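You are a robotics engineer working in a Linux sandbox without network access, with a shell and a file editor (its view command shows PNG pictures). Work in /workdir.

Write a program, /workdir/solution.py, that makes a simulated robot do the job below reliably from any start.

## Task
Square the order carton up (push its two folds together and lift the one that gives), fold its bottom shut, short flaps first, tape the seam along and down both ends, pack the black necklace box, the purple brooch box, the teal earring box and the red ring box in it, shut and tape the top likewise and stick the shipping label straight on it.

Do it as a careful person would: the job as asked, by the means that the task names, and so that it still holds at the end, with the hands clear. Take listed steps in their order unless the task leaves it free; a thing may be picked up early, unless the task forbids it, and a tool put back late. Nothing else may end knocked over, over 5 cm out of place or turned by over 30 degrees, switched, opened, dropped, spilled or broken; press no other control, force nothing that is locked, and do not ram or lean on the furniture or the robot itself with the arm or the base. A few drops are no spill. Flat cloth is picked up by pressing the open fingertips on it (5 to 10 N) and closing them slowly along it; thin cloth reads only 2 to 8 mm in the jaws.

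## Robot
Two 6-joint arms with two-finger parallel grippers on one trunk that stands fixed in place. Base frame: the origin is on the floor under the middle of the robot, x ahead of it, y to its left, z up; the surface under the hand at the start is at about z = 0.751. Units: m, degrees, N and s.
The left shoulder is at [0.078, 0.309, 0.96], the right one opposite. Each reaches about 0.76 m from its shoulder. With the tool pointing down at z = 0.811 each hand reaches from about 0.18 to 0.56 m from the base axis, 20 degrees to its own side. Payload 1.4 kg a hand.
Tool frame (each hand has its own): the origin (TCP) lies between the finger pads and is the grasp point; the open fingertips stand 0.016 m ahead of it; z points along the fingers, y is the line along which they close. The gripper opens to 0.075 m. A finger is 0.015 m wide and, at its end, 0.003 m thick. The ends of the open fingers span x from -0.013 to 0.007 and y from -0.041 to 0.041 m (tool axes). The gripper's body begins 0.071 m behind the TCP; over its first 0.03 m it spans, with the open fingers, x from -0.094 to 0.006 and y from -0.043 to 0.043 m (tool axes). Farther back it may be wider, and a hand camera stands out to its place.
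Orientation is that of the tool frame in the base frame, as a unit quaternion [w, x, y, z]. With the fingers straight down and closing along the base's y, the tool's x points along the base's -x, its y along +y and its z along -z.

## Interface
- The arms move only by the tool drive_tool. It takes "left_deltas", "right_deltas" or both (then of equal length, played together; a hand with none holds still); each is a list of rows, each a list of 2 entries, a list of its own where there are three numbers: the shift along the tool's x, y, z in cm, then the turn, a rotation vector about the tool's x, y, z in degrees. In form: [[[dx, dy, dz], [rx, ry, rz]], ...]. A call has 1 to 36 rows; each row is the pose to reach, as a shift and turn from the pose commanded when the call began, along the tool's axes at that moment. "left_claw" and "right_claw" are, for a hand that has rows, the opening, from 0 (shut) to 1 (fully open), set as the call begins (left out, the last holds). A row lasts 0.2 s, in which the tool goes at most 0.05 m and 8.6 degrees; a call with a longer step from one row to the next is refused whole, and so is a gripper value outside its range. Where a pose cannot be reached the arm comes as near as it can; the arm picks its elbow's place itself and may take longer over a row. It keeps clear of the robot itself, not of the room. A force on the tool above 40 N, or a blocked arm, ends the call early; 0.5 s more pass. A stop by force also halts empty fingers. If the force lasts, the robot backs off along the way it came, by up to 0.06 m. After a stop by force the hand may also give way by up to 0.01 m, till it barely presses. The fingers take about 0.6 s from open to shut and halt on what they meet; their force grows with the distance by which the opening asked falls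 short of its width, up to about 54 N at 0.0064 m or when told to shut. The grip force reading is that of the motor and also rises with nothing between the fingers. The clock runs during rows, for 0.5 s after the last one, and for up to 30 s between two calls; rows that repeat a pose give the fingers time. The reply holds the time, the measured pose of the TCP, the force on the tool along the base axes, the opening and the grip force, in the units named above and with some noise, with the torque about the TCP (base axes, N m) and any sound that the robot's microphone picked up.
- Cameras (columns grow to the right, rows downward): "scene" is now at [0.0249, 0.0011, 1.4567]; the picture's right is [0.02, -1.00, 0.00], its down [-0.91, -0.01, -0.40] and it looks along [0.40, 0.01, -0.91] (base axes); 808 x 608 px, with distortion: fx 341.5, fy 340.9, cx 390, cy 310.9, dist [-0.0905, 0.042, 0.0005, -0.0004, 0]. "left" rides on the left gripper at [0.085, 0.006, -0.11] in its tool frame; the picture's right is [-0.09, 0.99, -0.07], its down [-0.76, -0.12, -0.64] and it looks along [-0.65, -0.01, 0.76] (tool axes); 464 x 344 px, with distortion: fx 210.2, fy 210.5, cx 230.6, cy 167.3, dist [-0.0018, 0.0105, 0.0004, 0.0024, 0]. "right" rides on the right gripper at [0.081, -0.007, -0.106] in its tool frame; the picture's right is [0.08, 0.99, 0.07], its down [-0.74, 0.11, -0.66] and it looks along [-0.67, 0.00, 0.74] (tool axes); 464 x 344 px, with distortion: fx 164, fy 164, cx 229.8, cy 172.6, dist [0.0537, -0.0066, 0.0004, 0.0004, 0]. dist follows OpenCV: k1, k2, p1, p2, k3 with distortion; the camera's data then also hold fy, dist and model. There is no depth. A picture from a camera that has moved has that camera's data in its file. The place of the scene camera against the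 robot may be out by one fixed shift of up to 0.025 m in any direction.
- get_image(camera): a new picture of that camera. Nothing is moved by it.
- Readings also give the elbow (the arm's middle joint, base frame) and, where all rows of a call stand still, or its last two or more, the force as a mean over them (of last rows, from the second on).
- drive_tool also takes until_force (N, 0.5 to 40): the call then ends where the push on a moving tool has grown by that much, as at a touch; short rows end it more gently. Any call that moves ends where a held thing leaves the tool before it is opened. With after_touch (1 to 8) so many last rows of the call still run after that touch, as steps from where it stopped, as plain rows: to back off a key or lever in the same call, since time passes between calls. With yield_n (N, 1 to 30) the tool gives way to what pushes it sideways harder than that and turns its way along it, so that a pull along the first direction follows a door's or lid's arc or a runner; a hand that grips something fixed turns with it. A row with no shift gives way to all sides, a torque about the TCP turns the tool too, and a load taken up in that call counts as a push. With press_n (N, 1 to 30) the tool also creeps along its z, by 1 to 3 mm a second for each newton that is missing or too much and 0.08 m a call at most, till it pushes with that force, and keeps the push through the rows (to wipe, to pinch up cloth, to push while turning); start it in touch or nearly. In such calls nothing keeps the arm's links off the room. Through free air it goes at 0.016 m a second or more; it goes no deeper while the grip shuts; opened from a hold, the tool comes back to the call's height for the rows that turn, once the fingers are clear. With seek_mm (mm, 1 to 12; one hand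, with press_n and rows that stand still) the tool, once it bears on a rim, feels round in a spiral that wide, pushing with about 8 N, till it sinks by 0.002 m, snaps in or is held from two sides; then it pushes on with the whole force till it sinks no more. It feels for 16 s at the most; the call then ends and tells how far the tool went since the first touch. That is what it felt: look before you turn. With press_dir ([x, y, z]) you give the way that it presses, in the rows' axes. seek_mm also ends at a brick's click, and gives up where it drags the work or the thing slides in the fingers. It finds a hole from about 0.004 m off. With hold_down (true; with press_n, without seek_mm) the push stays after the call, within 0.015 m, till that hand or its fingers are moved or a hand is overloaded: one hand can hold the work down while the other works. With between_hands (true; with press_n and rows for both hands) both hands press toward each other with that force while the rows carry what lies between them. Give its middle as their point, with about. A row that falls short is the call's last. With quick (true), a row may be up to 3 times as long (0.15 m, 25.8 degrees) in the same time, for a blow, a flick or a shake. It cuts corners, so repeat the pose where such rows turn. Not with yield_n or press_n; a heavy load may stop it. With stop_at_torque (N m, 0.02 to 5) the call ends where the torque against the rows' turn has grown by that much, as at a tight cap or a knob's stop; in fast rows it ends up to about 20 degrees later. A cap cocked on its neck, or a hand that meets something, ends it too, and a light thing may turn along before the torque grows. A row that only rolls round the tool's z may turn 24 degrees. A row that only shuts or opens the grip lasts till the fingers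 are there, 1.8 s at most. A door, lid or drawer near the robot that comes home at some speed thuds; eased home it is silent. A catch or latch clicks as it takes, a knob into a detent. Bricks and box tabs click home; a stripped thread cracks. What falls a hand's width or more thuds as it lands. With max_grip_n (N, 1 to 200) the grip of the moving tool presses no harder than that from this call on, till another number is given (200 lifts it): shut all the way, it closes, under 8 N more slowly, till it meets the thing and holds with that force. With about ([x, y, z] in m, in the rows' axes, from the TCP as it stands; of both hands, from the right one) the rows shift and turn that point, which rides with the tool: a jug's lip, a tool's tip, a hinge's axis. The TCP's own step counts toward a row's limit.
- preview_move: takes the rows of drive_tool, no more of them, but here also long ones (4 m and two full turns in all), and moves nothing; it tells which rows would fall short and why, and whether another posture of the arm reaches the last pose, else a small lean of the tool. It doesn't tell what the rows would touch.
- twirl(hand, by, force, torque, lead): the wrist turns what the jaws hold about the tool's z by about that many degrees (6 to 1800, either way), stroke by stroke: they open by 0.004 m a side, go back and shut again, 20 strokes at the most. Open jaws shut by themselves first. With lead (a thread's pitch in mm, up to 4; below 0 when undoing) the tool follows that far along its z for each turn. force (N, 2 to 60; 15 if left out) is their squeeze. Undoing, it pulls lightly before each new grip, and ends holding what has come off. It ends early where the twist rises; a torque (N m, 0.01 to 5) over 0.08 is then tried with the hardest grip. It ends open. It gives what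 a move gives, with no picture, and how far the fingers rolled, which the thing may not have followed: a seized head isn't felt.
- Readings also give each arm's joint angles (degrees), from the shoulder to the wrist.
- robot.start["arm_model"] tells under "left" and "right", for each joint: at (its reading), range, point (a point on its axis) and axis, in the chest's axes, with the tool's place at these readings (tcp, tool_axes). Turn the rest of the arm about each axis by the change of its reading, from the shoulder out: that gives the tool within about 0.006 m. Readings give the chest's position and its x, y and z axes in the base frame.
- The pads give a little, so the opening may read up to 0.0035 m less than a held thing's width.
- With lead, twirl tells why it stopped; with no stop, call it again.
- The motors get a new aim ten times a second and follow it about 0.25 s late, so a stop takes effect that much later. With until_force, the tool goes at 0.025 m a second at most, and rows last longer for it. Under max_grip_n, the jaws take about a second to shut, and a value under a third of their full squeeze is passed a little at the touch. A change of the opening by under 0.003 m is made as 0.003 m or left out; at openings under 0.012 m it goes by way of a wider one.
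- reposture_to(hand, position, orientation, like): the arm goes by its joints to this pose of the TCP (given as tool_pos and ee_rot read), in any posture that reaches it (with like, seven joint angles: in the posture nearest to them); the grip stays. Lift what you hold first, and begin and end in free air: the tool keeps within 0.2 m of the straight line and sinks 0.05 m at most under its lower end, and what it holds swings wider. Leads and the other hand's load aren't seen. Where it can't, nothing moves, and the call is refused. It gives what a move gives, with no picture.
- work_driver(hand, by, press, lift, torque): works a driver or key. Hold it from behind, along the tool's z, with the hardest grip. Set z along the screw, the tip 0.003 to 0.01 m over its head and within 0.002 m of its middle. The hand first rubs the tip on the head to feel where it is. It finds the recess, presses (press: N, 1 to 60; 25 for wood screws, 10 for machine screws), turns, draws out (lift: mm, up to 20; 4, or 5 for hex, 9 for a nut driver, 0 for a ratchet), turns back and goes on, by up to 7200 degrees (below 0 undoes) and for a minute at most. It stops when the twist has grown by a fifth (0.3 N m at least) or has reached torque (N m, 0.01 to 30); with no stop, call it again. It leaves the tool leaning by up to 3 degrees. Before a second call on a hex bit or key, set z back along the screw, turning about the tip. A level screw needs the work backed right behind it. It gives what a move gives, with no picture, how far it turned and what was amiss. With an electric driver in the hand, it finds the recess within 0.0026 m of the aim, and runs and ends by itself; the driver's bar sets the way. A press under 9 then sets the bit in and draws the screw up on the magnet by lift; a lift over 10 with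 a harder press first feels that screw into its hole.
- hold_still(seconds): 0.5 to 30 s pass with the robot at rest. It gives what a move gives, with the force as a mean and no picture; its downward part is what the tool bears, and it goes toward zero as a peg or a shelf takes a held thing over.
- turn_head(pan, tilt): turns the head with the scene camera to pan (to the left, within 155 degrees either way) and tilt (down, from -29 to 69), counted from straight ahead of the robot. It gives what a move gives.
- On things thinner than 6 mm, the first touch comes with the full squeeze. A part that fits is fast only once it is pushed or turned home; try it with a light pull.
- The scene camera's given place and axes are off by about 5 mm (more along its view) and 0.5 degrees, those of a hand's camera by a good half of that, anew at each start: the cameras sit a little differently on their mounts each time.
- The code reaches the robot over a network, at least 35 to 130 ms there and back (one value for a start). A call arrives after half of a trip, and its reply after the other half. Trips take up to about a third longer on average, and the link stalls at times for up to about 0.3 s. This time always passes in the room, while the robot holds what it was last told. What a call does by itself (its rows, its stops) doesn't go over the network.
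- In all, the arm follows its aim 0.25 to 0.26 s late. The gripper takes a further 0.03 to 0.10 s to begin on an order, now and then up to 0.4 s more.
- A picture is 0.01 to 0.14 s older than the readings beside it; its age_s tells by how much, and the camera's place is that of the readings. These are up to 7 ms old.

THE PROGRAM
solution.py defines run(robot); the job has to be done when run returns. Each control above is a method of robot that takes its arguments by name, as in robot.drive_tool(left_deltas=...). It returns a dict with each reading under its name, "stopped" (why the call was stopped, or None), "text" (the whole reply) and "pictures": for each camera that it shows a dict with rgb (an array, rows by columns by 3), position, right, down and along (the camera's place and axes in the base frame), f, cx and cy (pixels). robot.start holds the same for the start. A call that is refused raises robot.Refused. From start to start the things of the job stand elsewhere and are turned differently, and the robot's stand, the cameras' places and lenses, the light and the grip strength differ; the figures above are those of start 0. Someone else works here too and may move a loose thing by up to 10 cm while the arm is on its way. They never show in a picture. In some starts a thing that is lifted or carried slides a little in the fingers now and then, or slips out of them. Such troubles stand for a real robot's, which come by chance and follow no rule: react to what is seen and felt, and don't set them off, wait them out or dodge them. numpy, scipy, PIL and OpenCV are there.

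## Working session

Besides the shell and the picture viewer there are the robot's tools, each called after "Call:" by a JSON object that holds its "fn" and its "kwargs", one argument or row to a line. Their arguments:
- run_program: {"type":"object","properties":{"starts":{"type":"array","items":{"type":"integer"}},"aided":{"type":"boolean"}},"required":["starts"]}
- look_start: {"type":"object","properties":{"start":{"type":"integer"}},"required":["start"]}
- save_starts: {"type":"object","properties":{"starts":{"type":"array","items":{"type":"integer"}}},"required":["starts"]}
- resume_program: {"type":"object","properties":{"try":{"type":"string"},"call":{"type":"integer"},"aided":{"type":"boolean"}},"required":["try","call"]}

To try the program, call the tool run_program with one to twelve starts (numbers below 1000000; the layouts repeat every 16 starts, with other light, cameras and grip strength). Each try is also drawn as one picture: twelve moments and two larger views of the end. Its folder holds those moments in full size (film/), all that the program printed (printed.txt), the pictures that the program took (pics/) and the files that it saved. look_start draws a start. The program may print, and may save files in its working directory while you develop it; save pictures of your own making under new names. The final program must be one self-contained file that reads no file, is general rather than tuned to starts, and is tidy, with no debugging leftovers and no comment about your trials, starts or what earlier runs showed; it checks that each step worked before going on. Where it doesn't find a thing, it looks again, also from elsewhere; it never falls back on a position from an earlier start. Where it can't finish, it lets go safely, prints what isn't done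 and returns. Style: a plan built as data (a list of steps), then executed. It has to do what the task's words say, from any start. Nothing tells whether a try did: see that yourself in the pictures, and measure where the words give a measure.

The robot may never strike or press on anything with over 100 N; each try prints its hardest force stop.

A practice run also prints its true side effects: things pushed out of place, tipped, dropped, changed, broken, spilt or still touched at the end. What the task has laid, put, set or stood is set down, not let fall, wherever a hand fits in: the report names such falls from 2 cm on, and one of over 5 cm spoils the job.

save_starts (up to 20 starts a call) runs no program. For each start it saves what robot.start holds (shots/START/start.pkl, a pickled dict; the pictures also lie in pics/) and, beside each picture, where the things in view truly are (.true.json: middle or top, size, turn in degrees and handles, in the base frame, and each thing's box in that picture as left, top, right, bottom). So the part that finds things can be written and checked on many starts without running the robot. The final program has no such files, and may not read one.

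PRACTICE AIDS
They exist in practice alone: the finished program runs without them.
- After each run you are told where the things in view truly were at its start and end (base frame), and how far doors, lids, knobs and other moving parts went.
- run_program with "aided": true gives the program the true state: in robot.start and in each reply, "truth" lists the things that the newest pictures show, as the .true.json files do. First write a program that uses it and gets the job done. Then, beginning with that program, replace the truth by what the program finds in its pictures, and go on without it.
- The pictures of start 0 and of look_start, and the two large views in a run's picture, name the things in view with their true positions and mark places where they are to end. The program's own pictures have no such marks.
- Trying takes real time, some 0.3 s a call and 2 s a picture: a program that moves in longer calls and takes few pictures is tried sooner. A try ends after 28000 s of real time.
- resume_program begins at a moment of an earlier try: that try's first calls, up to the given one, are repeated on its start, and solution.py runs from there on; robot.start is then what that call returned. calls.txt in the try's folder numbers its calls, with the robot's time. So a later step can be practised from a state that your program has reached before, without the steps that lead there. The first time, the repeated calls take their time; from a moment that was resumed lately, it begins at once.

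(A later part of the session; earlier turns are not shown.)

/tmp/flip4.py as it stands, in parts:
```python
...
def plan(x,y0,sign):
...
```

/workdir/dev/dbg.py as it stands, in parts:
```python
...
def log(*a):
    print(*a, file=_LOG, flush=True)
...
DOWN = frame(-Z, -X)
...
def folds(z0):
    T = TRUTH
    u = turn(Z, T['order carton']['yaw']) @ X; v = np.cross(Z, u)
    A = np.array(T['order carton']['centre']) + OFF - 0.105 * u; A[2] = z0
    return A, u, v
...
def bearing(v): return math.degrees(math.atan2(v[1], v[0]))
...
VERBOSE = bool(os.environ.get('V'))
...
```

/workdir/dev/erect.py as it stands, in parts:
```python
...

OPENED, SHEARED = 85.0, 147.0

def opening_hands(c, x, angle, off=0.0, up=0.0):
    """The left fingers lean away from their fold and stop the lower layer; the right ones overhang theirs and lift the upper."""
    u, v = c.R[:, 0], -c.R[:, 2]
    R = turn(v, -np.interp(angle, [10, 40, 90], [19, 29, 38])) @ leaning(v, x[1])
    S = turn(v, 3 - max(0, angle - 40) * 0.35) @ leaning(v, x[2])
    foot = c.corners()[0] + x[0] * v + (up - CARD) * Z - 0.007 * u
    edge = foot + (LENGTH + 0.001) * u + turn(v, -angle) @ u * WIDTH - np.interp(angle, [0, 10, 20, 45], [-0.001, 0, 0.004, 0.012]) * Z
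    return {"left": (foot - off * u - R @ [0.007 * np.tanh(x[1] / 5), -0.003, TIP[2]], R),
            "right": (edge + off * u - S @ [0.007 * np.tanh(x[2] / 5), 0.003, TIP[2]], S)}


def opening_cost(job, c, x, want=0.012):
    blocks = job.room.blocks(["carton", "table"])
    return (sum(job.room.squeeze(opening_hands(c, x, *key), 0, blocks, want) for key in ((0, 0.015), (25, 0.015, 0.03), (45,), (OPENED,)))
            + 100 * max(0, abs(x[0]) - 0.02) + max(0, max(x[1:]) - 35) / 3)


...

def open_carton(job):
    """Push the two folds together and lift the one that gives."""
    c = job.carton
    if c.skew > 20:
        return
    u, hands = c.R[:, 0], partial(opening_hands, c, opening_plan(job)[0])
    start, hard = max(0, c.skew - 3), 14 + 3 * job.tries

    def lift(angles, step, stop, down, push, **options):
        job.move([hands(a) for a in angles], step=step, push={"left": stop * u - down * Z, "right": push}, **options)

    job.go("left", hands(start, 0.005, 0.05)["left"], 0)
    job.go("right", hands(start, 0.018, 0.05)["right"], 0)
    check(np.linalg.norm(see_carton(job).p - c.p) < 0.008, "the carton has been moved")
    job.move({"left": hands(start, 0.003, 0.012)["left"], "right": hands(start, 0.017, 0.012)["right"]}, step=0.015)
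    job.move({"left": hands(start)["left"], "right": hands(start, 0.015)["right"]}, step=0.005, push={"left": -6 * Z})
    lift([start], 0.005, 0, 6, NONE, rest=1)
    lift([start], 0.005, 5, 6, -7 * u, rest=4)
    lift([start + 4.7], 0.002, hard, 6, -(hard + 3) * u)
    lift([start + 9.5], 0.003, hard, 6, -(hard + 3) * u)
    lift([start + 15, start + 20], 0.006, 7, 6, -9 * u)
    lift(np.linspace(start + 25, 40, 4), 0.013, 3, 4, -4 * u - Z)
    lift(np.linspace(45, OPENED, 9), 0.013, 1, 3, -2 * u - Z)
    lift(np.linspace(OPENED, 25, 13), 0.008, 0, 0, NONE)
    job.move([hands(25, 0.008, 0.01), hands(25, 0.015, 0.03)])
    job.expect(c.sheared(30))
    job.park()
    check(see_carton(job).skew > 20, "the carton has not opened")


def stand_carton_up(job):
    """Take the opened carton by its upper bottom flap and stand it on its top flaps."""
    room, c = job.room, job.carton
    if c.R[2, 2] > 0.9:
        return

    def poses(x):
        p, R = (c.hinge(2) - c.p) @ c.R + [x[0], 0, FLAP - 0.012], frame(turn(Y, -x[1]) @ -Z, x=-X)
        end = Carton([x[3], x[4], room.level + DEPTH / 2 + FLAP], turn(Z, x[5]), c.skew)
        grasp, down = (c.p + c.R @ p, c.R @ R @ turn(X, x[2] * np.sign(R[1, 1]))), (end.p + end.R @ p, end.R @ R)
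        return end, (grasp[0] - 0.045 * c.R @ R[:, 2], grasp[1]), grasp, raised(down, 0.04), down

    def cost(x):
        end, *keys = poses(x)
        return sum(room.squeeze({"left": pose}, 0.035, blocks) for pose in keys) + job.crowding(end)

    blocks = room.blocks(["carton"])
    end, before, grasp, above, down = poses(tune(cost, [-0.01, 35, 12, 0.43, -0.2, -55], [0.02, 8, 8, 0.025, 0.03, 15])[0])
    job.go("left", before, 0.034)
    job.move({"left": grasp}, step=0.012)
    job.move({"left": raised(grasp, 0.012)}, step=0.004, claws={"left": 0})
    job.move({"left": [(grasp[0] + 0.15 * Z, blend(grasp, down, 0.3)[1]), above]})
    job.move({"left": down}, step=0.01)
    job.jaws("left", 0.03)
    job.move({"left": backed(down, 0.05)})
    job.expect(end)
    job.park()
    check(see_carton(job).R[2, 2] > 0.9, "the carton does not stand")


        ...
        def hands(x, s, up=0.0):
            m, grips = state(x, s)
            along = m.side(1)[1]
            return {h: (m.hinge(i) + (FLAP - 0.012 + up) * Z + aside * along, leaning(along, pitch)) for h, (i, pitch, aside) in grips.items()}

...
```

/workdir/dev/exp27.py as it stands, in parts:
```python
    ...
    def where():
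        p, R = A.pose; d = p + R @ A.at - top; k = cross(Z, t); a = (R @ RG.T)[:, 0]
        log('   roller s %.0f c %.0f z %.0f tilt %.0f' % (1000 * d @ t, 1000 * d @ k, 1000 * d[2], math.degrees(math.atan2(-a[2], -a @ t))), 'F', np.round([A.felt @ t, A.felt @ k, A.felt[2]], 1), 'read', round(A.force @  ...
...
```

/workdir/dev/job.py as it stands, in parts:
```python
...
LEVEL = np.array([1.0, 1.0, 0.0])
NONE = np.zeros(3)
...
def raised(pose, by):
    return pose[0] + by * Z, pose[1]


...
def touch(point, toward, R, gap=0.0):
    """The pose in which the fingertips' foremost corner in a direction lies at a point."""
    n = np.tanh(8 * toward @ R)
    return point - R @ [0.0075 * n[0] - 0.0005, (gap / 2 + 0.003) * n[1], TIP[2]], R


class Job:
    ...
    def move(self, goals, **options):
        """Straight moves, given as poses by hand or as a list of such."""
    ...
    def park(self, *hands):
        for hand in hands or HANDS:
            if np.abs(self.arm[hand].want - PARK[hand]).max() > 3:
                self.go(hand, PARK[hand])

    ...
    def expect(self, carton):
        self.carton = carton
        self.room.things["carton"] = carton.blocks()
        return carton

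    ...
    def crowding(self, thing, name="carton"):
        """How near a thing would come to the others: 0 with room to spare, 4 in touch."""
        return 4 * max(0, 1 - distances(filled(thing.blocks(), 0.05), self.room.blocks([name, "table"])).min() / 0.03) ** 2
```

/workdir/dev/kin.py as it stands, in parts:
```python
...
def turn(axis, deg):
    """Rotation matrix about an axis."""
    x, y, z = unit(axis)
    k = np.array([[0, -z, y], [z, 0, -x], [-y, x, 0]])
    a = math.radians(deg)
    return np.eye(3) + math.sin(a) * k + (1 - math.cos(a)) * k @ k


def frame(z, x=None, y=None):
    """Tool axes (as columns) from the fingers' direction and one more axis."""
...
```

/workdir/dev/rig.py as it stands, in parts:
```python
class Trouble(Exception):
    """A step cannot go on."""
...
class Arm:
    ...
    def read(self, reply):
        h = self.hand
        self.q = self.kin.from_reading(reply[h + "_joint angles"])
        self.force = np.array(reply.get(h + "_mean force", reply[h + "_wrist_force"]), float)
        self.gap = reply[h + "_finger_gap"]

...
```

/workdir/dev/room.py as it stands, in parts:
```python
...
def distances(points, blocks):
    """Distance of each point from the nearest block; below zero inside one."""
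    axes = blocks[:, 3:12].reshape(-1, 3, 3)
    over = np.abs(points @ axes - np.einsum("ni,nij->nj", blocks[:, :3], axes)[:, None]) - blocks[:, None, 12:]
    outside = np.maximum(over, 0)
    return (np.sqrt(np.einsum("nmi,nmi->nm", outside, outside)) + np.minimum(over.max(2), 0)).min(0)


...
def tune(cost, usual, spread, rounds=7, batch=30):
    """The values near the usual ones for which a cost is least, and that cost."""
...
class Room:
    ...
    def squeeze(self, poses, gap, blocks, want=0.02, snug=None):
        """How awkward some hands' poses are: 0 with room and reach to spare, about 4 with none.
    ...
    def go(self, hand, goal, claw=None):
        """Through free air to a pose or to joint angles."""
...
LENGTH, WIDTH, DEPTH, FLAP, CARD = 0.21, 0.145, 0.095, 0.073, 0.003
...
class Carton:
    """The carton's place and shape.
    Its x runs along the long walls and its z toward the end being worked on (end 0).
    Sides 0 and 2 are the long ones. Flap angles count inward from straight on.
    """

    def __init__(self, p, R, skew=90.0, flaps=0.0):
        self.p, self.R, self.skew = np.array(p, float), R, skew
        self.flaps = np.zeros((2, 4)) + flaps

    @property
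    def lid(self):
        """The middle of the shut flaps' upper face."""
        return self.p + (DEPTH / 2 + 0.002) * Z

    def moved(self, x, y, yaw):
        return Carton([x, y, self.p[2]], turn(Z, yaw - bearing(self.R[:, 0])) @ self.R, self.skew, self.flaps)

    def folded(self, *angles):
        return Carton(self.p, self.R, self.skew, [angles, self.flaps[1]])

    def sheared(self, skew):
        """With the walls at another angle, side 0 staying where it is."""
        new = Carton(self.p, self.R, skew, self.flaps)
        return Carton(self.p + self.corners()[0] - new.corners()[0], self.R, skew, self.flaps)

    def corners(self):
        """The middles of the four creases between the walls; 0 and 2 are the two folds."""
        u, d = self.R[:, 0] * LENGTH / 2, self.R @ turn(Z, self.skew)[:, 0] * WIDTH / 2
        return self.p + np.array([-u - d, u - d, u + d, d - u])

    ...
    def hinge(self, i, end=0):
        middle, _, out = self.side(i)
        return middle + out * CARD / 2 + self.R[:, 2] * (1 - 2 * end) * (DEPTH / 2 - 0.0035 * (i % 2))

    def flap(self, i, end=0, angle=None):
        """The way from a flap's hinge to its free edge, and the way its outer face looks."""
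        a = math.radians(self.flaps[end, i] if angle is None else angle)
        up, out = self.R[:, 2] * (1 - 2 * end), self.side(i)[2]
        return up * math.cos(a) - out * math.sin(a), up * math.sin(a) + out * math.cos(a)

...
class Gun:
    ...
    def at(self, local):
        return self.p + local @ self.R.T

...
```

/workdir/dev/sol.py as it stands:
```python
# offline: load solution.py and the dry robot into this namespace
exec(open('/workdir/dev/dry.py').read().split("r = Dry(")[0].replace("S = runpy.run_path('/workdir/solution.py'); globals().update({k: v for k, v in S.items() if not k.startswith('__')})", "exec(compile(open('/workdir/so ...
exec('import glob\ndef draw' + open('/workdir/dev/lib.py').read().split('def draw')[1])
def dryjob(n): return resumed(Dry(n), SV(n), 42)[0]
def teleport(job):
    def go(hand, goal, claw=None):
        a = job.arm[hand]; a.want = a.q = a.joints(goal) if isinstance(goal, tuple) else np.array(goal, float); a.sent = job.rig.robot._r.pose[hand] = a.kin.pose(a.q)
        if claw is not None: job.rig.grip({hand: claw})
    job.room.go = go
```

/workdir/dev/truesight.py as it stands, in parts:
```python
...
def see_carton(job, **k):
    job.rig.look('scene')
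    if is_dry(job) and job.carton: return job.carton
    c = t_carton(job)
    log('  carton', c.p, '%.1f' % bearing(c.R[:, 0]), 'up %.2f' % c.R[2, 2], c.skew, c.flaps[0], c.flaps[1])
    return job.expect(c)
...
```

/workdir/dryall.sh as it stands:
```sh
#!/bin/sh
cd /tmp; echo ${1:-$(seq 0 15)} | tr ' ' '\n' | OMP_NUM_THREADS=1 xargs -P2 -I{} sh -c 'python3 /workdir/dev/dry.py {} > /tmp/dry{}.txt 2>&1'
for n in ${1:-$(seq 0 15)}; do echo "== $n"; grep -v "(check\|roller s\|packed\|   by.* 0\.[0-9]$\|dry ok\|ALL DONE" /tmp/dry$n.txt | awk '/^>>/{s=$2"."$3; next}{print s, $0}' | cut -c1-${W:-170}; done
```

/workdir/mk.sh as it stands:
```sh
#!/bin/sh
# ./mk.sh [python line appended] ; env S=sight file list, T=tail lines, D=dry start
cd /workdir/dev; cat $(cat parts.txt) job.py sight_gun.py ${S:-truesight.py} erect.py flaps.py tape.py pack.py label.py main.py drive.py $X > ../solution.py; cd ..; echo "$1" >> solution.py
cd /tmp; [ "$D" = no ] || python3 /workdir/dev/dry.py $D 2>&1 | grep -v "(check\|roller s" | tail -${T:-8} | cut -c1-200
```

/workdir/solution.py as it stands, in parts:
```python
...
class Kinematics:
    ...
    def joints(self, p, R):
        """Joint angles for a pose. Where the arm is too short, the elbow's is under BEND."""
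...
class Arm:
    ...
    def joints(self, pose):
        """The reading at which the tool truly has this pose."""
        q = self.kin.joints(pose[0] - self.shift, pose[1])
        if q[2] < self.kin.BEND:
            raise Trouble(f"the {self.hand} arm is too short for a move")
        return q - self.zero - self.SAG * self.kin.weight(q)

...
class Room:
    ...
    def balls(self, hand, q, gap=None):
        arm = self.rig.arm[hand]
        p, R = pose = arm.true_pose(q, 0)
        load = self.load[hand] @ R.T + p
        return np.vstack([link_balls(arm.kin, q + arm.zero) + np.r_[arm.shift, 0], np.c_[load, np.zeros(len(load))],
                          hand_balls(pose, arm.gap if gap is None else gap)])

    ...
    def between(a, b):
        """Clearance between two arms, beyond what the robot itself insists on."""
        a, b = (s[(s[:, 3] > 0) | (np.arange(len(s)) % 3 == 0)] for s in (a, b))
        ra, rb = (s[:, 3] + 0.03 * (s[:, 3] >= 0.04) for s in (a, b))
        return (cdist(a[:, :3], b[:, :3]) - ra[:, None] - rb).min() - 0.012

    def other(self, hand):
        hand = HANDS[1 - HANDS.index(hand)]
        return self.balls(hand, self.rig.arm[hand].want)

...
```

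```bash
cd /workdir && python3 - <<'E'
s=open('dev/erect.py').read()
a=s.index("def opening_cost"); b=s.index("def open_carton")
s=s[:a]+'''def flap_grasp(c, way, tilt, back=0.0):
    """The left hand's pose on the edge of the back wall's bottom flap."""
    R = c.R @ frame(turn(Y, -way) @ -Z, x=-X)
    return c.hinge(2) + c.R @ [-0.005, 0, FLAP - 0.012] - back * R[:, 2], R @ turn(X, tilt)


def opening_cost(job, c, x, want=0.012):
    """How awkward it is to open a flat carton and then take hold of it."""
    room, blocks = job.room, job.room.blocks(["carton", "table"])
    return (sum(room.squeeze(opening_hands(c, x, *key), 0, blocks, want) for key in ((0, 0.015), (25, 0.015, 0.03), (45,), (OPENED,)))
            + sum(room.squeeze({"left": flap_grasp(c.sheared(31), *x[3:], back)}, 0.035, blocks, want) for back in (0, 0.045))
            + 100 * max(0, abs(x[0]) - 0.02) + max(0, max(*x[1:3], x[4], x[3] - 40) - 35) / 3)


def opening_plan(job):
    return tune(partial(opening_cost, job, job.carton), *OPENING, 5, 15)


def pushed(place, push):
    """Where the flat carton (x, y, yaw) gets to, and with it the fingertip that pushes it, and the way of the push.

    A push is: the edge, how far aside from its middle, and how far.
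    """
    edge, aside, far = push.T
    first, bend = np.radians(place[..., 2] + 90 * edge), -aside * far / FLAT_GYRATION ** 2
    middle, way = place[..., 0] + 1j * place[..., 1] + far * np.exp(1j * (first + bend / 2)), np.exp(1j * (first + bend))
    finger = middle + way * (1j * aside - np.where(edge % 2, FLAT[1], FLAT[0]) / 2)
    return [np.stack([v.real, v.imag, last], -1) for v, last in ((middle, place[..., 2] + np.degrees(bend)), (finger, 0 * far), (way, 0 * far))]


def first_pushes(job, goal):
    """The pushes with which the shortest ways of the flat carton to a goal begin."""
    c, blocks, level = job.carton, job.room.blocks(["carton", "table"]), job.room.level * Z
    pushes = np.array([(edge, aside * (FLAT[1 - edge % 2] / 2 - 0.025), far)
                       for edge, aside, far in product(range(4), np.linspace(-1, 1, 9), (0.012, 0.025, 0.04, 0.06, 0.085))])
    rim = np.array([(edge, aside * FLAT[1 - edge % 2] / 2, 0) for edge, aside in product(range(4), np.linspace(-1, 1, 7)[1:])])

    def room_left(points):
        return distances(points.reshape(-1, 3) + level, blocks).reshape(points.shape[:-1])

    places, spent, first, best = np.array([c.place]), np.zeros(1), None, np.full(len(pushes), np.inf)
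    for _ in range(4):
        before, push = places.repeat(len(pushes), 0), np.tile(pushes, (len(places), 1))
        first = np.arange(len(pushes)) if first is None else first.repeat(len(pushes))
        (_, start, way), (places, end, _) = pushed(before, push * LEVEL), pushed(before, push)
        outlines = [pushed(p[:, None], np.tile(rim.T[..., None], len(p)).transpose(1, 2, 0))[1] for p in (places, (before + places) / 2)]
        faults = [0.012 - room_left(outline).min(1) for outline in outlines] + [0.022 - room_left(start - 0.015 * way), 0.37 - places[:, 0]]
        faults += [limit for p in (start - 0.015 * way, end) for limit in (0.26 - p[:, 0], p[:, 0] - 0.64)]
        spent = spent.repeat(len(pushes)) + 0.008 + 4 * np.maximum(faults, 0).sum(0)
        score = spent + np.linalg.norm((places - goal) * [1, 1, 0.003], axis=1)
        np.minimum.at(best, first, score)
        places, spent, first = (values[score.argsort()[:25]] for values in (places, spent, first))
    return pushes[best.argsort()], np.sort(best)


def place_flat_carton(job):
    """Push the flat carton by its edges till both hands have room at its folds."""
    room, goal = job.room, None
    for _ in range(10):
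        c, blocks = job.carton, room.blocks(["carton", "table"])
        if c.skew > 20 or opening_plan(job)[1] < 0.8:
            return
        if goal is None:
            goal = tune(lambda x: (opening_cost(job, c.moved(*x[:3]), x[3:], 0.035) + job.crowding(c.moved(*x[:3]))
                                   + 8 * np.linalg.norm((x[:3] - c.place) * [1, 1, 0.003])),
                        [0.44, -0.22, -95, *OPENING[0]], [0.025, 0.04, 12, *OPENING[1]], 10, 25)[0][:3]
            log('   goal', c.place, goal)
        if np.linalg.norm((goal - c.place) * [1, 1, 0.003]) < 0.012:
            return

        def finger(push, x, s, off=0.0, up=0.0):
            _, point, way = pushed(c.place, push * [1, 1, s])
            R = turn(Y, -x[0]) @ turn(X, x[1]) @ turn(Z, x[2]) @ DOWN
            return touch(point - off * way, way, R)[0] * LEVEL + touch((room.level + 0.001 + up) * Z, -Z, R)[0] * Z, R

        plans = []
        for push, score in zip(*first_pushes(job, goal)):
            if len(plans) == 12 or any(plan[0] < score + 0.005 for plan in plans):
                break
            hand = "left" if pushed(c.place, push)[1][1] > -0.02 else "right"
            x, cost = tune(lambda x: sum(room.squeeze({hand: finger(push, x, *key)}, 0, blocks, 0.015) for key in ((0, 0.012, 0.04), (0, 0.012), (1,))),
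                           [10, 0, 0], [12, 8, 35], 4, 12)
            plans.append((score + cost / 100, hand, push, x))
        _, hand, push, x = min(plans, key=lambda plan: plan[0])
        log('   push', hand, push, x, len(plans), '->', pushed(c.place, push)[0])
        job.go(hand, finger(push, x, 0, 0.012, 0.04), 0)
        job.move({hand: [finger(push, x, 0, 0.012)] + [finger(push, x, s) for s in np.linspace(0, 1, 5)]}, step=0.01)
        job.move({hand: [finger(push, x, 1, 0.008), finger(push, x, 1, 0.008, 0.04)]})
        job.expect(c.moved(*pushed(c.place, push)[0]))
        job.park(hand)
        see_carton(job)
    raise Trouble("the flat carton does not get to a free place")


'''+s[b:]
s=s.replace("OPENED, SHEARED = 85.0, 147.0","""FLAT, FLAT_GYRATION = (LENGTH + WIDTH, DEPTH + 2 * FLAP), 0.124
OPENING = [0, 15, 10, 60, 25], [0.01, 12, 12, 8, 6]
OPENED, SHEARED = 85.0, 147.0""")
a=s.index("    def poses(x):\n        p, R = (c.hinge(2)"); b=s.index("    def cost(x):\n        end, *keys")
s=s[:a]+'''    def poses(x):
        end = Carton([x[2], x[3], room.level + DEPTH / 2 + FLAP], turn(Z, x[4]), c.skew)
        down = flap_grasp(end, x[0], 0)
        return end, flap_grasp(c, *x[:2], 0.045), flap_grasp(c, *x[:2]), raised(down, 0.04), down

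'''+s[b:]
s=s.replace("tune(cost, [-0.01, 35, 12, 0.43, -0.2, -55], [0.02, 8, 8, 0.025, 0.03, 15])","tune(cost, [*opening_plan(job)[0][3:], 0.43, -0.2, -50], [6, 5, 0.025, 0.03, 15])")
s=s.replace("[*opening_plan(job)[0][3:], 0.43, -0.2, -50], [6, 5,","[62, 26, 0.43, -0.2, -50], [8, 6,")
open('dev/erect.py','w').write(s)
s=open('dev/room.py').read()
s=s.replace('''    @property
    def lid(self):''','''    @property
    def place(self):
        return np.array([*self.p[:2], bearing(self.R[:, 0])])

    @property
    def lid(self):''')
open('dev/room.py','w').write(s)
s=open('dev/flaps.py').read()
s=s.replace('''        c = job.carton
        now = np.array([*c.p[:2], bearing(c.R[:, 0])])
''','''        c, now = job.carton, job.carton.place
''')
open('dev/flaps.py','w').write(s)
E
D=no ./mk.sh "UNTIL=(2,1)"; time ./dryall.sh
```

```text
== 0
2.0    WATCH l>robot6@1466
== 1
1.1   tune opening_plan [0.001 29 33 78 31] 1.1 
== 2
1.1   tune opening_plan [-0.01 4 32 91 30] 1597.4 0:lm-31,rm-47 1:lm-32,rm-47 2:lm-31,rm-10 3:lm-32 4:lm-141 5:lm-115
1.1 TROUBLE open_carton a joint of the left arm would pass its end [1427, 1171] job.go("left", hands(start, 0.005, 0.05)["left"], 0)
== 3
1.1    WATCH l>teal 8@1438
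== 4
1.1   tune opening_plan [-0.043 30 36 67 28] 5.2 0:r>gun4 3:l>purpl7
1.1    WATCH l>purpl7@1438 r>gun0@1428
== 5
1.1   tune opening_plan [-0.014 3 31 76 12] 48.0 0:r>gun-9 2:l>purpl6 3:l>purpl-4 4:lm-15
1.1    WATCH l>purpl-4@1438 l>teal 2@1438 r>gun-3@1432
2.0   tune stand_carton_up [90 11 0.421 -0.23 -35] 22.0 1:lm-10
2.0 TROUBLE stand_carton_up the left arm is too short for a move [1464, 1163] job.move({"left": grasp}, step=0.012)
== 6
1.1   tune opening_plan [-0.01 6 31 57 39] 1.3 
== 7
== 8
1.1   tune opening_plan [-0.001 25 2 83 18] 40.3 0:r>robot6 4:l>robot-18 5:l>robot-9
1.1    WATCH r>robot6@1431
2.0   tune stand_carton_up [90 10 0.39 -0.258 -40] 10.7 0:l>robot5 1:l>robot-9
2.0 TROUBLE stand_carton_up the left arm finds no clear way [1463, 1171] job.go("left", before, 0.034)
== 9
== 10
1.1   tune opening_plan [-0.028 42 21 45 37] 22.4 0:l>label0 1:l>label7 2:l>teal -1 3:l>feede-7
1.1    WATCH l>teal -7@1438 l>label0@1438 l>feede-7@1438
== 11
1.1   tune opening_plan [-0.02 39 36 27 30] 41.3 0:l>feede-3 1:lm7,l>label0 2:lm7,l>feede-10 3:lm-4
1.1 TROUBLE open_carton the left arm is too short for a move [1438, 1425] lift(np.linspace(45, OPENED, 9), 0.013, 1, 3, -2 * u - Z)
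== 12
1.1   tune opening_plan [-0.015 32 18 69 33] 18.8 0:l>label8 2:l>teal -1 3:l>teal -10
1.1    WATCH l>purpl1@1438 l>teal -10@1438 l>label0@1438 l>feede4@1438
== 13
1.1   tune opening_plan [-0.019 33 37 56 29] 16.1 0:l>label5 2:l>teal -1 3:l>teal -7
1.1    WATCH l>purpl0@1438 l>teal -7@1439 l>label0@1439 l>feede-3@1438
== 14
== 15
real	0m51.959s
user	1m39.992s
sys	0m0.640s
```

```bash
cd /workdir && python3 - <<'E'
s=open('dev/main.py').read()
s=s.replace("def place_flat_carton(job):\n    pass\n\n\n","")
open('dev/main.py','w').write(s)
E
D=no ./mk.sh "UNTIL=(2,1)"; time ./dryall.sh "1 2 4 5 6 8 10 11 12 13"
```

```text
== 1
1.0   tune opening_plan [0.001 29 33 78 31] 1.1 
1.0   tune place_flat_carton [0.426 -0.233 -92 -0.02 34 32 72 35] 6.2 0:l>purpl22,r>gun17 2:l>label14 3:l>purpl6
1.0    goal [  0.392  -0.266 -89.418] [  0.426  -0.233 -91.551]
1.0    push right [2.    0.048 0.04 ] [10.  0.  0.] 1 -> [  0.394  -0.226 -96.536]
1.0   tune opening_plan [-0.016 32 22 77 24] 2.2 3:l>teal 5
1.0    push right [1.   0.   0.04] [-7.4   -0.043 27.572] 1 -> [  0.434  -0.23  -96.536]
1.0   tune opening_plan [-0.027 34 26 71 30] 9.6 0:l>label6 2:l>label1 3:l>purpl-0
1.0    push right [ 3.    -0.114  0.012] [22.72  -3.663  5.887] 1 -> [  0.422  -0.229 -91.421]
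1.1    WATCH l>purpl8@1438 l>teal 7@1439
== 2
1.0   tune opening_plan [-0.01 4 32 91 30] 1597.4 0:lm-31,rm-47 1:lm-32,rm-47 2:lm-31,rm-10 3:lm-32 4:lm-141 5:lm-115
1.0   tune place_flat_carton [0.452 -0.221 -85 -0.001 24 8 69 29] 15.8 0:l>red r13 1:l>teal 22 2:l>teal 7 3:l>red r2
1.0    goal [  0.469  -0.28  -13.94 ] [  0.452  -0.221 -85.104]
1.0    push right [2.    0.072 0.025] [32.02   1.412 -8.122] 1 -> [  0.445  -0.273 -20.612]
1.0   tune opening_plan [-0.007 -10 21 88 23] 935.7 0:lm-19,rm-20 1:lm-19,rm-21 2:lm-17,rm8 3:lm-16 4:lm-114 5:lm-87
1.0    push right [3.    0.152 0.085] [28.501  5.16  -1.121] 1 -> [  0.385  -0.333 -68.915]
1.0   tune opening_plan [-0.019 -4 -0.425 68 13] 61.8 0:r>gun0 2:l>purpl1 3:l>purpl-1 4:lm-21 5:lm-0
1.0    push right [ 1.    -0.076  0.025] [10.443  2.102 -0.358] 1 -> [  0.408  -0.322 -61.811]
1.0   tune opening_plan [-0.014 4 0.619 80 23] 59.8 3:l>purpl1 4:lm-23 5:lm2,l>robot-6
1.0    push right [1.    0.038 0.06 ] [-3.76  -2.088 19.134] 1 -> [  0.462  -0.298 -70.335]
1.0   tune opening_plan [-0.03 36 23 73 18] 20.1 3:l>purpl6 4:lm-6
1.0    push right [2.    0.048 0.012] [10.48  -1.212  3.345] 1 -> [  0.459  -0.287 -72.47 ]
1.0   tune opening_plan [-0.028 37 20 71 21] 10.6 0:l>teal 6 2:l>purpl3 3:l>purpl-1 4:lm6
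1.0    push right [3.    0.038 0.012] [19.022  0.927  6.798] 1 -> [  0.447  -0.29  -74.175]
1.0   tune opening_plan [-0.034 38 15 71 23] 8.4 2:l>purpl7 3:l>purpl-1 4:lm8
1.0    push right [3.    0.076 0.012] [19.022  0.927  6.798] 1 -> [  0.435  -0.293 -77.585]
1.0   tune opening_plan [-0.05 31 35 69 27] 8.1 2:l>purpl6 3:l>purpl0
1.0    push right [ 1.    -0.076  0.012] [10.  0.  0.] 1 -> [  0.447  -0.29  -74.175]
1.0   tune opening_plan [-0.034 38 15 71 23] 8.4 2:l>purpl7 3:l>purpl-1 4:lm8
1.0    push right [3.    0.076 0.012] [19.022  0.927  6.798] 1 -> [  0.435  -0.293 -77.585]
1.0   tune opening_plan [-0.05 31 35 69 27] 8.1 2:l>purpl6 3:l>purpl0
1.0    push right [ 1.    -0.076  0.012] [10.  0.  0.] 1 -> [  0.447  -0.29  -74.175]
1.0 TROUBLE place_flat_carton the flat carton does not get to a free place [1413] raise Trouble("the flat carton does not get to a free place")
== 4
1.0   tune opening_plan [-0.043 30 36 67 28] 5.2 0:r>gun4 3:l>purpl7
1.0   tune place_flat_carton [0.421 -0.263 -81 -0.02 17 32 76 31] 4.1 0:r>gun20 3:l>teal 18
1.0    goal [  0.48   -0.263 -84.356] [  0.421  -0.263 -80.528]
1.0   tune place_flat_carton [32 -20 60] 1.2 0:r>gun9 1:r>gun9
1.0    push right [ 2.    -0.096  0.012] [ 31.908 -20.183  60.412] 1 -> [  0.479  -0.251 -80.086]
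1.0   tune opening_plan [-0.036 29 32 69 37] 10.3 0:r>gun-5
1.0    push right [3.   0.   0.06] [37.528 -2.768  0.781] 1 -> [  0.42   -0.261 -80.086]
1.0    WATCH r>back7@1407 r>gun9@1408
== 5
1.0   tune opening_plan [-0.014 3 31 76 12] 48.0 0:r>gun-9 2:l>purpl6 3:l>purpl-4 4:lm-15
1.0   tune place_flat_carton [0.432 -0.156 -73 0.001 23 1 72 34] 8.1 
1.0    goal [  0.491  -0.333 -74.909] [  0.432  -0.156 -73.097]
1.0    push right [ 2.    -0.072  0.025] [23.746 -4.548 36.469] 1 -> [  0.483  -0.309 -68.237]
1.0   tune opening_plan [-0.022 39 19 79 14] 28.2 0:r>gun2 4:lm-11
1.0    push right [2.    0.072 0.04 ] [12.679 -5.714 20.246] 1 -> [  0.471  -0.271 -78.913]
1.0   tune opening_plan [0.022 19 18 56 23] 12.8 0:l>teal 0 2:l>teal -0 3:l>teal -0
1.0    push right [3.    0.038 0.025] [ 21.944  -1.135 -23.795] 1 -> [  0.447  -0.275 -82.464]
1.0   tune opening_plan [0.021 6 26 58 30] 18.2 0:l>purpl-2 1:l>purpl7 2:l>teal -3 3:l>teal -3
1.0    push right [ 1.    -0.038  0.012] [10.  0.  0.] 1 -> [  0.459  -0.273 -80.76 ]
1.0   tune opening_plan [0.014 6 19 59 31] 19.8 0:l>purpl-2 1:l>purpl6 2:l>purpl-3 3:l>purpl-4
1.0    push right [3.    0.038 0.012] [18.927  0.931  7.316] 1 -> [  0.447  -0.275 -82.464]
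1.0   tune opening_plan [0.021 6 26 58 30] 18.2 0:l>purpl-2 1:l>purpl7 2:l>teal -3 3:l>teal -3
1.0    push right [ 1.    -0.038  0.012] [10.  0.  0.] 1 -> [  0.459  -0.273 -80.76 ]
1.0   tune opening_plan [0.014 6 19 59 31] 19.8 0:l>purpl-2 1:l>purpl6 2:l>purpl-3 3:l>purpl-4
1.0    push right [3.    0.038 0.012] [18.927  0.931  7.316] 1 -> [  0.447  -0.275 -82.464]
1.0   tune opening_plan [0.021 6 26 58 30] 18.2 0:l>purpl-2 1:l>purpl7 2:l>teal -3 3:l>teal -3
1.0    push right [ 1.    -0.038  0.012] [10.  0.  0.] 1 -> [  0.459  -0.273 -80.76 ]
1.0   tune opening_plan [0.014 6 19 59 31] 19.8 0:l>purpl-2 1:l>purpl6 2:l>purpl-3 3:l>purpl-4
1.0    push right [3.    0.038 0.012] [18.927  0.931  7.316] 1 -> [  0.447  -0.275 -82.464]
1.0   tune opening_plan [0.021 6 26 58 30] 18.2 0:l>purpl-2 1:l>purpl7 2:l>teal -3 3:l>teal -3
1.0    push right [ 1.    -0.038  0.012] [10.  0.  0.] 1 -> [  0.459  -0.273 -80.76 ]
1.0 TROUBLE place_flat_carton the flat carton does not get to a free place [1413] raise Trouble("the flat carton does not get to a free place")
== 6
1.0   tune opening_plan [-0.01 6 31 57 39] 1.3 
1.0   tune place_flat_carton [0.418 -0.265 -113 -0.003 21 25 60 25] 0.8 
1.0    goal [  0.479  -0.26  -92.24 ] [   0.418   -0.265 -113.491]
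1.0    push right [3.    0.152 0.085] [22.803 -8.469 44.482] 1 -> [   0.403   -0.222 -140.542]
1.0   tune opening_plan [-0.036 35 10 47 21] 36.5 0:l>purpl4,r>robot-12 1:lm8 2:lm9,l>purpl-1 3:lm3,l>purpl-5 5:lm6
1.0    push right [ 1.    -0.038  0.04 ] [  1.517  -2.19  -14.478] 1 -> [   0.43    -0.252 -134.859]
1.0   tune opening_plan [-0.041 34 11 52 22] 22.1 0:lm7,l>purpl8 1:lm3 2:lm5,l>purpl2 3:lm-0 5:lm7
1.0    push right [ 0.    -0.096  0.04 ] [11.479  1.814  0.119] 1 -> [   0.406   -0.283 -120.625]
1.0    WATCH r>gun-1@1408
== 8
1.0   tune opening_plan [-0.001 25 2 83 18] 40.3 0:r>robot6 4:l>robot-18 5:l>robot-9
1.0   tune place_flat_carton [0.408 -0.246 -122 0.01 31 11 62 16] 1.2 
1.0    goal [   0.335   -0.231 -109.248] [   0.408   -0.246 -122.059]
1.0    push right [1.    0.152 0.06 ] [-7.4   -0.043 27.572] 1 -> [   0.383   -0.267 -143.344]
1.0   tune opening_plan [-0.027 42 -9 51 15] 16.1 0:r>robot-4 1:lm6 2:lm7 3:lm2 4:lm8 5:lm5
1.0    push right [ 2.    -0.096  0.06 ] [15.533  0.275  5.482] 1 -> [   0.424   -0.223 -121.992]
1.0   tune opening_plan [0.006 30 5 50 30] 1.3 3:l>feede5
1.0    push right [0.    0.    0.025] [15.551  2.009 -8.906] 1 -> [   0.41    -0.244 -121.992]
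== 10
1.0   tune opening_plan [-0.028 42 21 45 37] 22.4 0:l>label0 1:l>label7 2:l>teal -1 3:l>feede-7
1.0   tune place_flat_carton [0.428 -0.303 -92 -0.013 23 19 70 29] 1.3 3:l>purpl22
1.0    goal [   0.501   -0.299 -111.62 ] [  0.428  -0.303 -92.175]
1.0    push right [ 3.    -0.038  0.085] [ 26.494   4.348 -10.823] 1 -> [  0.419  -0.276 -99.544]
== 11
1.0   tune opening_plan [-0.02 39 36 27 30] 41.3 0:l>feede-3 1:lm7,l>label0 2:lm7,l>feede-10 3:lm-4
1.0   tune place_flat_carton [0.44 -0.234 -112 -0.002 25 18 61 21] 1.0 
1.0    goal [   0.478   -0.131 -134.999] [   0.44    -0.234 -112.286]
1.0    push right [ 0.    -0.048  0.085] [ 36.648   6.421 -16.735] 1 -> [   0.427   -0.198 -119.875]
== 12
1.0   tune opening_plan [-0.015 32 18 69 33] 18.8 0:l>label8 2:l>teal -1 3:l>teal -10
1.0   tune place_flat_carton [0.428 -0.189 -106 -0.001 10 12 67 28] 0.8 
1.0    goal [  0.489  -0.129 -97.533] [   0.428   -0.189 -105.562]
1.0    push right [0.    0.072 0.06 ] [ 28.778   9.092 -29.557] 1 -> [   0.473   -0.187 -113.547]
== 13
1.0   tune opening_plan [-0.019 33 37 56 29] 16.1 0:l>label5 2:l>teal -1 3:l>teal -7
1.0    goal [   0.446   -0.131 -108.599] [   0.435   -0.2   -101.622]
1.0    push left [ 0.    -0.048  0.06 ] [10.  0.  0.] 1 -> [  0.432  -0.189 -97.923]
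real	1m23.113s
user	2m32.494s
sys	0m4.891s
```

```bash
cd /workdir && python3 - <<'E'
s=open('dev/erect.py').read()
s=s.replace("OPENING = [0, 15, 10, 60, 25], [0.01, 12, 12, 8, 6]","OPENING = [0, 15, 10, 0.02, 60, 25], [0.01, 12, 12, 0.018, 8, 6]")
s=s.replace("np.interp(angle, [10, 40, 90], [19, 29, 38])","np.interp(angle, [50, 90], [19, 37])")
s=s.replace("foot = c.corners()[0] + x[0] * v + (up - CARD) * Z - 0.007 * u","foot = c.corners()[0] + x[0] * v + (up - CARD) * Z + (np.interp(angle, [25, 75], [0, abs(x[3])]) - 0.007) * u")
a=s.index("def opening_cost"); b=s.index("def opening_plan")
s=s[:a]+'''def opening_cost(job, c, x, want=0.012):
    """How awkward it is to open a flat carton and then take hold of it."""
    room, blocks = job.room, job.room.blocks(["carton", "table"])
    opened = Carton(c.p + abs(x[3]) * c.R[:, 0], c.R, c.skew).sheared(AJAR)
    return (sum(room.squeeze(opening_hands(c, x, *key), 0, blocks, want) for key in ((0, 0.008), (AJAR, 0.01), (60,), (OPENED,)))
            + sum(room.squeeze({"left": flap_grasp(opened, *x[4:], back)}, 0.035, blocks, want) for back in (0, 0.045))
            + 100 * max(0, abs(x[0]) - 0.03, abs(x[3]) - 0.06) + max(0, max(*x[1:3], x[5], x[4] - 40) - 35) / 3)


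'''+s[b:]
s=s.replace("OPENED, SHEARED = 85.0, 147.0","OPENED, AJAR, SHEARED = 87.0, 31.0, 147.0")
s=s.replace('''        spent = spent.repeat(len(pushes)) + 0.008 + 4 * np.maximum(faults, 0).sum(0)
        score = spent + np.linalg.norm((places - goal) * [1, 1, 0.003], axis=1)
        np.minimum.at(best, first, score)
        places, spent, first = (values[score.argsort()[:25]] for values in (places, spent, first))
''','''        spent = spent.repeat(len(pushes)) + 0.005 + 0.08 * gulf(places, before) + 4 * np.maximum(faults, 0).sum(0)
        score = spent + gulf(places, goal)
        np.minimum.at(best, first, score)
        order = score.argsort()
        keep = order[np.sort(np.unique(np.round(places[order] / [0.015, 0.015, 6]), axis=0, return_index=True)[1])[:40]]
        places, spent, first = places[keep], spent[keep], first[keep]
''')
s=s.replace("def first_pushes",'''def gulf(a, b):
    """How far apart two places (x, y, yaw) of the carton are."""
    return np.linalg.norm((a - b) * [1, 1, 0.003], axis=-1)


def first_pushes''')
s=s.replace('''x[3:], 0.035) + job.crowding(c.moved(*x[:3]))
                                   + 8 * np.linalg.norm((x[:3] - c.place) * [1, 1, 0.003])),''','''x[3:], 0.03) + 2 * job.crowding(c.moved(*x[:3])) + 12 * gulf(x[:3], c.place)),''')
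s=s.replace("if np.linalg.norm((goal - c.place) * [1, 1, 0.003]) < 0.012:","pushes, scores = first_pushes(job, goal)\n        if scores[0] > gulf(goal, c.place):")
s=s.replace("zip(*first_pushes(job, goal))","zip(pushes, scores)")
s=s.replace("opening_plan(job)[1] < 0.8","opening_plan(job)[1] < 1.2")
s=s.replace('''    lift([start + 15, start + 20], 0.006, 7, 6, -9 * u)
    lift(np.linspace(start + 25, 40, 4), 0.013, 3, 4, -4 * u - Z)
    lift(np.linspace(45, OPENED, 9), 0.013, 1, 3, -2 * u - Z)
    lift(np.linspace(OPENED, 25, 13), 0.008, 0, 0, NONE)
    job.move([hands(25, 0.008, 0.01), hands(25, 0.015, 0.03)])
    job.expect(c.sheared(30))
''','''    lift([start + 15, start + 20], 0.006, 7, 3, -8 * u)
    lift(np.linspace(start + 25, 40, 4), 0.013, 4, 0, -4 * u - Z)
    lift(np.linspace(45, OPENED, 9), 0.013, 2, 0, -2 * u - Z)
    lift(np.linspace(OPENED, AJAR, 12), 0.008, 0, 0, NONE)
    job.move([hands(AJAR, 0.01), hands(AJAR, 0.01, 0.04)])
    job.expect(Carton(c.p + abs(x[3]) * u, c.R, c.skew).sheared(AJAR))
''')
s=s.replace("    u, hands = c.R[:, 0], partial(opening_hands, c, opening_plan(job)[0])","    x, _ = opening_plan(job)\n    u, hands = c.R[:, 0], partial(opening_hands, c, x)")
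s=s.replace("hands(start, 0.018, 0.05)","hands(start, 0.013, 0.05)").replace("hands(start, 0.017, 0.012)","hands(start, 0.013, 0.015)").replace('"right": hands(start, 0.015)["right"]','"right": hands(start, 0.013)["right"]')
open('dev/erect.py','w').write(s)
E
D=no ./mk.sh "UNTIL=(2,1)"; time ./dryall.sh | grep -v "1.0   tune opening"
```

```text
== 0
2.0    WATCH l>robot5@1475
== 1
1.0   tune place_flat_carton [0.423 -0.229 -90 -0.01 37 28 0.049 72 29] 3.6 0:r>gun17 3:l>label16
1.0    goal [  0.392  -0.266 -89.418] [  0.423  -0.229 -90.471]
1.0    push right [2.    0.048 0.04 ] [10.  0.  0.] 1 -> [  0.394  -0.226 -96.536]
1.1   tune opening_plan [-0.003 34 6 0.032 76 31] 0.8 3:l>label8
1.1    WATCH l>label7@1448
== 2
1.0   tune place_flat_carton [0.43 -0.221 -82 0.015 24 20 0.007 73 32] 20.2 0:l>teal 17 1:l>red r18 2:l>teal 4 3:l>teal 2
1.0    goal [  0.469  -0.28  -13.94 ] [  0.43   -0.221 -82.351]
1.0    push right [3.    0.114 0.06 ] [ 23.404   0.245 -25.155] 1 -> [  0.442  -0.334 -39.512]
1.0    push right [1.    0.114 0.04 ] [ 2.833  4.741 37.026] 1 -> [  0.471  -0.307 -56.559]
1.0    push right [3.    0.076 0.025] [28.393 -1.086  9.729] 1 -> [  0.45   -0.319 -63.663]
1.0    push right [3.    0.152 0.025] [32.662 -2.677 -9.36 ] 1 -> [  0.426  -0.327 -77.869]
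1.0    push right [2.    0.024 0.04 ] [30.689 -9.11  17.442] 1 -> [  0.419  -0.288 -81.428]
1.1   tune opening_plan [-0.036 23 8 0.03 71 24] 3.9 0:l>purpl8 3:l>purpl3
1.1    WATCH l>purpl3@1447 l>teal 5@1447
== 3
== 4
1.0   tune place_flat_carton [0.399 -0.264 -125 0.02 35 22 -0.021 61 25] 1.9 
1.0    goal [  0.48   -0.263 -84.356] [   0.399   -0.264 -125.499]
1.0    push right [2.    0.048 0.04 ] [21.841  2.298 43.462] 1 -> [  0.479  -0.223 -91.474]
1.0    push right [3.    0.076 0.06 ] [39.838  0.946  6.918] 1 -> [   0.42    -0.212 -108.522]
1.0    push right [0.    0.072 0.06 ] [ 21.705   7.075 -13.657] 1 -> [   0.393   -0.266 -124.535]
1.0    WATCH r>gun-5@1415
== 5
1.0   tune place_flat_carton [0.412 -0.34 -108 -0.013 24 15 0.04 72 23] 1.8 
1.0    goal [  0.491  -0.333 -74.909] [   0.412   -0.34  -107.507]
1.0    push right [3.    0.076 0.085] [27.496 -0.543  8.321] 1 -> [  0.406  -0.338 -99.06 ]
== 6
== 7
== 8
1.0   tune place_flat_carton [0.424 -0.186 -76 -0.017 4 21 0.04 76 27] 3.7 0:r>gun14
1.0    goal [   0.335   -0.231 -109.248] [  0.424  -0.186 -76.323]
1.0    push right [1.    0.152 0.04 ] [-7.4   -0.043 27.572] 1 -> [   0.369   -0.252 -131.979]
1.0    push right [ 2.    -0.096  0.085] [12.322 -2.437 23.263] 1 -> [   0.407   -0.176 -101.731]
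1.1   tune opening_plan [-0.036 33 -7 0.057 74 25] 0.8 
== 9
== 10
1.0   tune place_flat_carton [0.433 -0.293 -90 -0.007 22 18 0.016 66 31] 1.3 
1.0    goal [   0.501   -0.299 -111.62 ] [  0.433  -0.293 -89.621]
1.0    push right [ 3.    -0.038  0.04 ] [ 26.494   4.348 -10.823] 1 -> [   0.463   -0.286 -105.937]
1.1    WATCH l>label9@1448
== 11
1.0   tune place_flat_carton [0.438 -0.206 -109 -0.001 16 9 0.024 60 27] 1.4 
1.0    goal [   0.478   -0.131 -134.999] [   0.438   -0.206 -108.696]
1.0    push right [ 0.    -0.048  0.085] [ 36.648   6.421 -16.735] 1 -> [   0.427   -0.198 -119.875]
== 12
== 13
== 14
== 15
real	1m23.077s
user	2m37.294s
sys	0m4.358s
```

```bash
cd /workdir && python3 - <<'E'
s=open('dev/erect.py').read()
a=s.index("        if goal is None:"); b=s.index("            log('   goal'")
s=s[:a]+'''        if goal is None:
            goal, _ = tune(lambda x: opening_cost(job, c.moved(*x), OPENING[0], 0.025) + 2 * job.crowding(c.moved(*x)) + 12 * gulf(x, c.place),
                           [0.44, -0.24, -100], [0.03, 0.06, 12], 6, 30)
'''+s[b:]
s=s.replace("OPENING = [0, 15, 10, 0.02, 60, 25]","OPENING = [0, 20, 12, 0.03, 65, 28]")
s=s.replace("for key in ((0, 0.012, 0.04), (0, 0.012), (1,))),\n","for key in keys),\n").replace("        plans = []\n","        plans, keys = [], ((0, 0.012, 0.04), (0, 0.012), (0.5,), (1, 0.008))\n")
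open('dev/erect.py','w').write(s)
E
D=no ./mk.sh "UNTIL=(2,1)"; time ./dryall.sh "1 2 4 5 8 10" | grep -v "1.0   tune opening"
```

```text
== 1
1.1   tune opening_plan [-0.007 29 26 0.043 76 32] 0.9 5:l>robot8
== 2
1.0   tune place_flat_carton [0.515 -0.122 -96] 17.9 
1.0    goal [  0.469  -0.28  -13.94 ] [  0.515  -0.122 -96.26 ]
1.0    push right [3.    0.114 0.06 ] [ 23.404   0.245 -25.155] 1 -> [  0.442  -0.334 -39.512]
1.0    push right [ 0.    -0.024  0.025] [  1.595  -0.162 -27.477] 1 -> [  0.461  -0.349 -37.287]
1.0    push right [1.    0.114 0.04 ] [ 0.914 -0.079  8.592] 1 -> [  0.49   -0.321 -54.335]
1.0    push right [2.    0.096 0.04 ] [  9.869 -10.005   5.728] 1 -> [  0.471  -0.286 -68.57 ]
1.1   tune opening_plan [-0.027 49 49 0.014 79 14] 25.3 0:r>gun1 4:lm-6
1.1    WATCH r>gun-1@1440
2.0   tune stand_carton_up [88 13 0.431 -0.21 -44] 1.4 1:lm5
== 4
1.0   tune place_flat_carton [0.398 -0.279 -116] 1.6 
1.0    goal [  0.48   -0.263 -84.356] [   0.398   -0.279 -115.663]
1.0    push right [2.    0.048 0.04 ] [21.841  2.298 43.462] 1 -> [  0.479  -0.223 -91.474]
1.0    push right [3.    0.038 0.06 ] [39.838  0.946  6.918] 1 -> [  0.419  -0.217 -99.998]
1.0    push right [0.    0.072 0.06 ] [ 10.813  11.485 -38.798] 1 -> [   0.401   -0.274 -116.011]
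1.0    WATCH r>gun-5@1415
== 5
1.0   tune place_flat_carton [0.411 -0.332 -105] 2.6 2:lm8
1.0    goal [  0.491  -0.333 -74.909] [   0.411   -0.332 -104.528]
1.0    push right [3.    0.038 0.012] [24.92   2.62  13.258] 1 -> [  0.479  -0.336 -76.614]
1.0    push right [3.    0.114 0.06 ] [28.612 -2.995 -5.074] 1 -> [   0.419   -0.337 -102.186]
== 8
1.0   tune place_flat_carton [0.399 -0.232 -116] 1.2 
1.0    goal [   0.335   -0.231 -109.248] [   0.399   -0.232 -115.889]
1.0    push right [1.    0.152 0.04 ] [-7.4   -0.043 27.572] 1 -> [   0.369   -0.252 -131.979]
1.1    WATCH r>robot7@1440
2.0 TROUBLE stand_carton_up the left arm finds no clear way [1472, 1171] job.go("left", before, 0.034)
== 10
1.0   tune place_flat_carton [0.431 -0.299 -93] 1.1 
1.0    goal [   0.501   -0.299 -111.62 ] [  0.431  -0.299 -93.307]
1.0    push right [ 3.    -0.038  0.06 ] [ 26.494   4.348 -10.823] 1 -> [   0.444   -0.281 -103.096]
real	0m55.994s
user	1m31.710s
sys	0m2.910s
```

```bash
cd /workdir && python3 - <<'E'
s=open('dev/erect.py').read()
s=s.replace("opened = Carton(c.p + abs(x[3]) * c.R[:, 0], c.R, c.skew).sheared(AJAR)","opened = c.sheared(AJAR)")
s=s.replace("job.expect(Carton(c.p + abs(x[3]) * u, c.R, c.skew).sheared(AJAR))","job.expect(c.sheared(AJAR))")
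s=s.replace("np.interp(angle, [25, 75], [0, abs(x[3])])","np.interp(angle, [AJAR + 5, 80], [0, abs(x[3])])")
open('dev/erect.py','w').write(s)
E
D=no ./mk.sh "UNTIL=(2,1)"; cat > /tmp/a.py <<'E'
exec(open('/workdir/dev/sol.py').read())
job=dryjob(2); c=job.carton
for yaw in (-115,-100,-85):
  print(yaw)
  for x in (.38,.41,.44):
    print(x,' '.join('%4.0f+%-3.0f'%(opening_cost(job,c.moved(x,y,yaw),OPENING[0],.025),2*job.crowding(c.moved(x,y,yaw))) for y in np.arange(-.26,-.39,-.02)))
job=dryjob(8); job.expect(job.carton.moved(0.369,-0.252,-132).sheared(31)); A=job.arm['left']
for p in (flap_grasp(job.carton,52,20,0.045),):
    q=A.joints(p); b=job.room.balls('left',q,0.034); print(q,{n:round(1000*(distances(b[:,:3],np.array(t))-b[:,3]).min()) for n,t in job.room.things.items()}, job.room.between(b,job.room.other('left')))
E
python3 /tmp/a.py; sed -n 1413,1417p solution.py
```

```text
-115
0.38   27+11    30+7     24+3     25+1     63+4    104+9    159+14 
0.41   44+11    48+11    67+4     93+3    127+12   211+14   347+14 
0.44   67+11    93+11   123+11   189+5    303+13   460+14   664+14 
-100
0.38   54+11    47+4     36+0     27+1     19+7     16+14    16+14 
0.41   38+11    31+8     21+1     16+0     14+4     12+12    54+14 
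0.44   22+11    25+10    29+2     31+0     30+2     69+9    128+14 
-85
0.38   52+11    43+7     36+0     30+0     36+0     49+4     71+14 
0.41   45+11    38+6     25+1     16+0     31+1     44+7     94+14 
0.44   40+11    33+11    23+4     16+0     31+1     47+6    112+14 
[-62.009  42.67  130.953 -62.185 -29.945 107.403] {'table': 51, 'robot': 8, 'black necklace box': 175, 'purple brooch box': 91, 'teal earring box': 146, 'red ring box': 207, 'label': 149, 'feeder': 151, 'back': 277, 'gun': 302, 'carton': 9} 0.21491846798153413
        _, hand, push, x = min(plans, key=lambda plan: plan[0])
        log('   push', hand, push, x, len(plans), '->', pushed(c.place, push)[0])
        job.go(hand, finger(push, x, 0, 0.012, 0.04), 0)
        job.move({hand: [finger(push, x, 0, 0.012)] + [finger(push, x, s) for s in np.linspace(0, 1, 5)]}, step=0.01)
        job.move({hand: [finger(push, x, 1, 0.008), finger(push, x, 1, 0.008, 0.04)]})
```

```bash
cd /workdir && cat > /tmp/a.py <<'E'
exec(open('/workdir/dev/sol.py').read())
job=dryjob(2); c=job.carton; VERBOSE=1
print({n:b.p for n,b in job.boxes.items()}, job.gun.p)
for pl in ((.41,-.32,-100),(.43,-.32,-85),(.42,-.31,-92),(.39,-.32,-108)):
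    job.expect(c.moved(*pl)); tune(partial(opening_cost, job, job.carton), *OPENING, 0); opening_plan(job)
E
python3 /tmp/a.py
```

```text
{'black necklace box': array([0.339, 0.071, 0.767]), 'purple brooch box': array([ 0.329, -0.029,  0.769]), 'teal earring box': array([ 0.421, -0.07 ,  0.768]), 'red ring box': array([0.468, 0.056, 0.773]), 'label': array([ 0.572, -0.05 ,  0.828]), 'feeder': array([ 0.597, -0.054,  0.79 ])} [ 0.46  -0.593  0.782]
  tune <module> [0 20 12 0.03 65 28] 14.1 0:l>label2 1:l>label2 2:l>label4 3:l>teal -3
  tune opening_plan [-0.007 20 7 0.056 73 22] 5.3 0:l>teal 3 1:l>teal 3
  tune <module> [0 20 12 0.03 65 28] 9.3 0:l>teal 3 1:l>teal 3 3:l>teal 1 4:lm6
  tune opening_plan [-0.03 33 20 0.037 71 28] 1.0 1:l>teal 7
  tune <module> [0 20 12 0.03 65 28] 20.9 0:l>teal -4 1:l>teal -4 2:l>teal 7 3:l>teal -3
  tune opening_plan [-0.027 26 4 0.032 64 29] 13.5 0:l>teal -1 1:l>teal -3 3:l>teal 4
  tune <module> [0 20 12 0.03 65 28] 17.5 0:l>feede1 1:l>feede1 2:l>feede-0 3:l>feede-4
  tune opening_plan [0.001 29 23 0.064 68 24] 2.8 0:l>teal 6 1:l>teal 5
```

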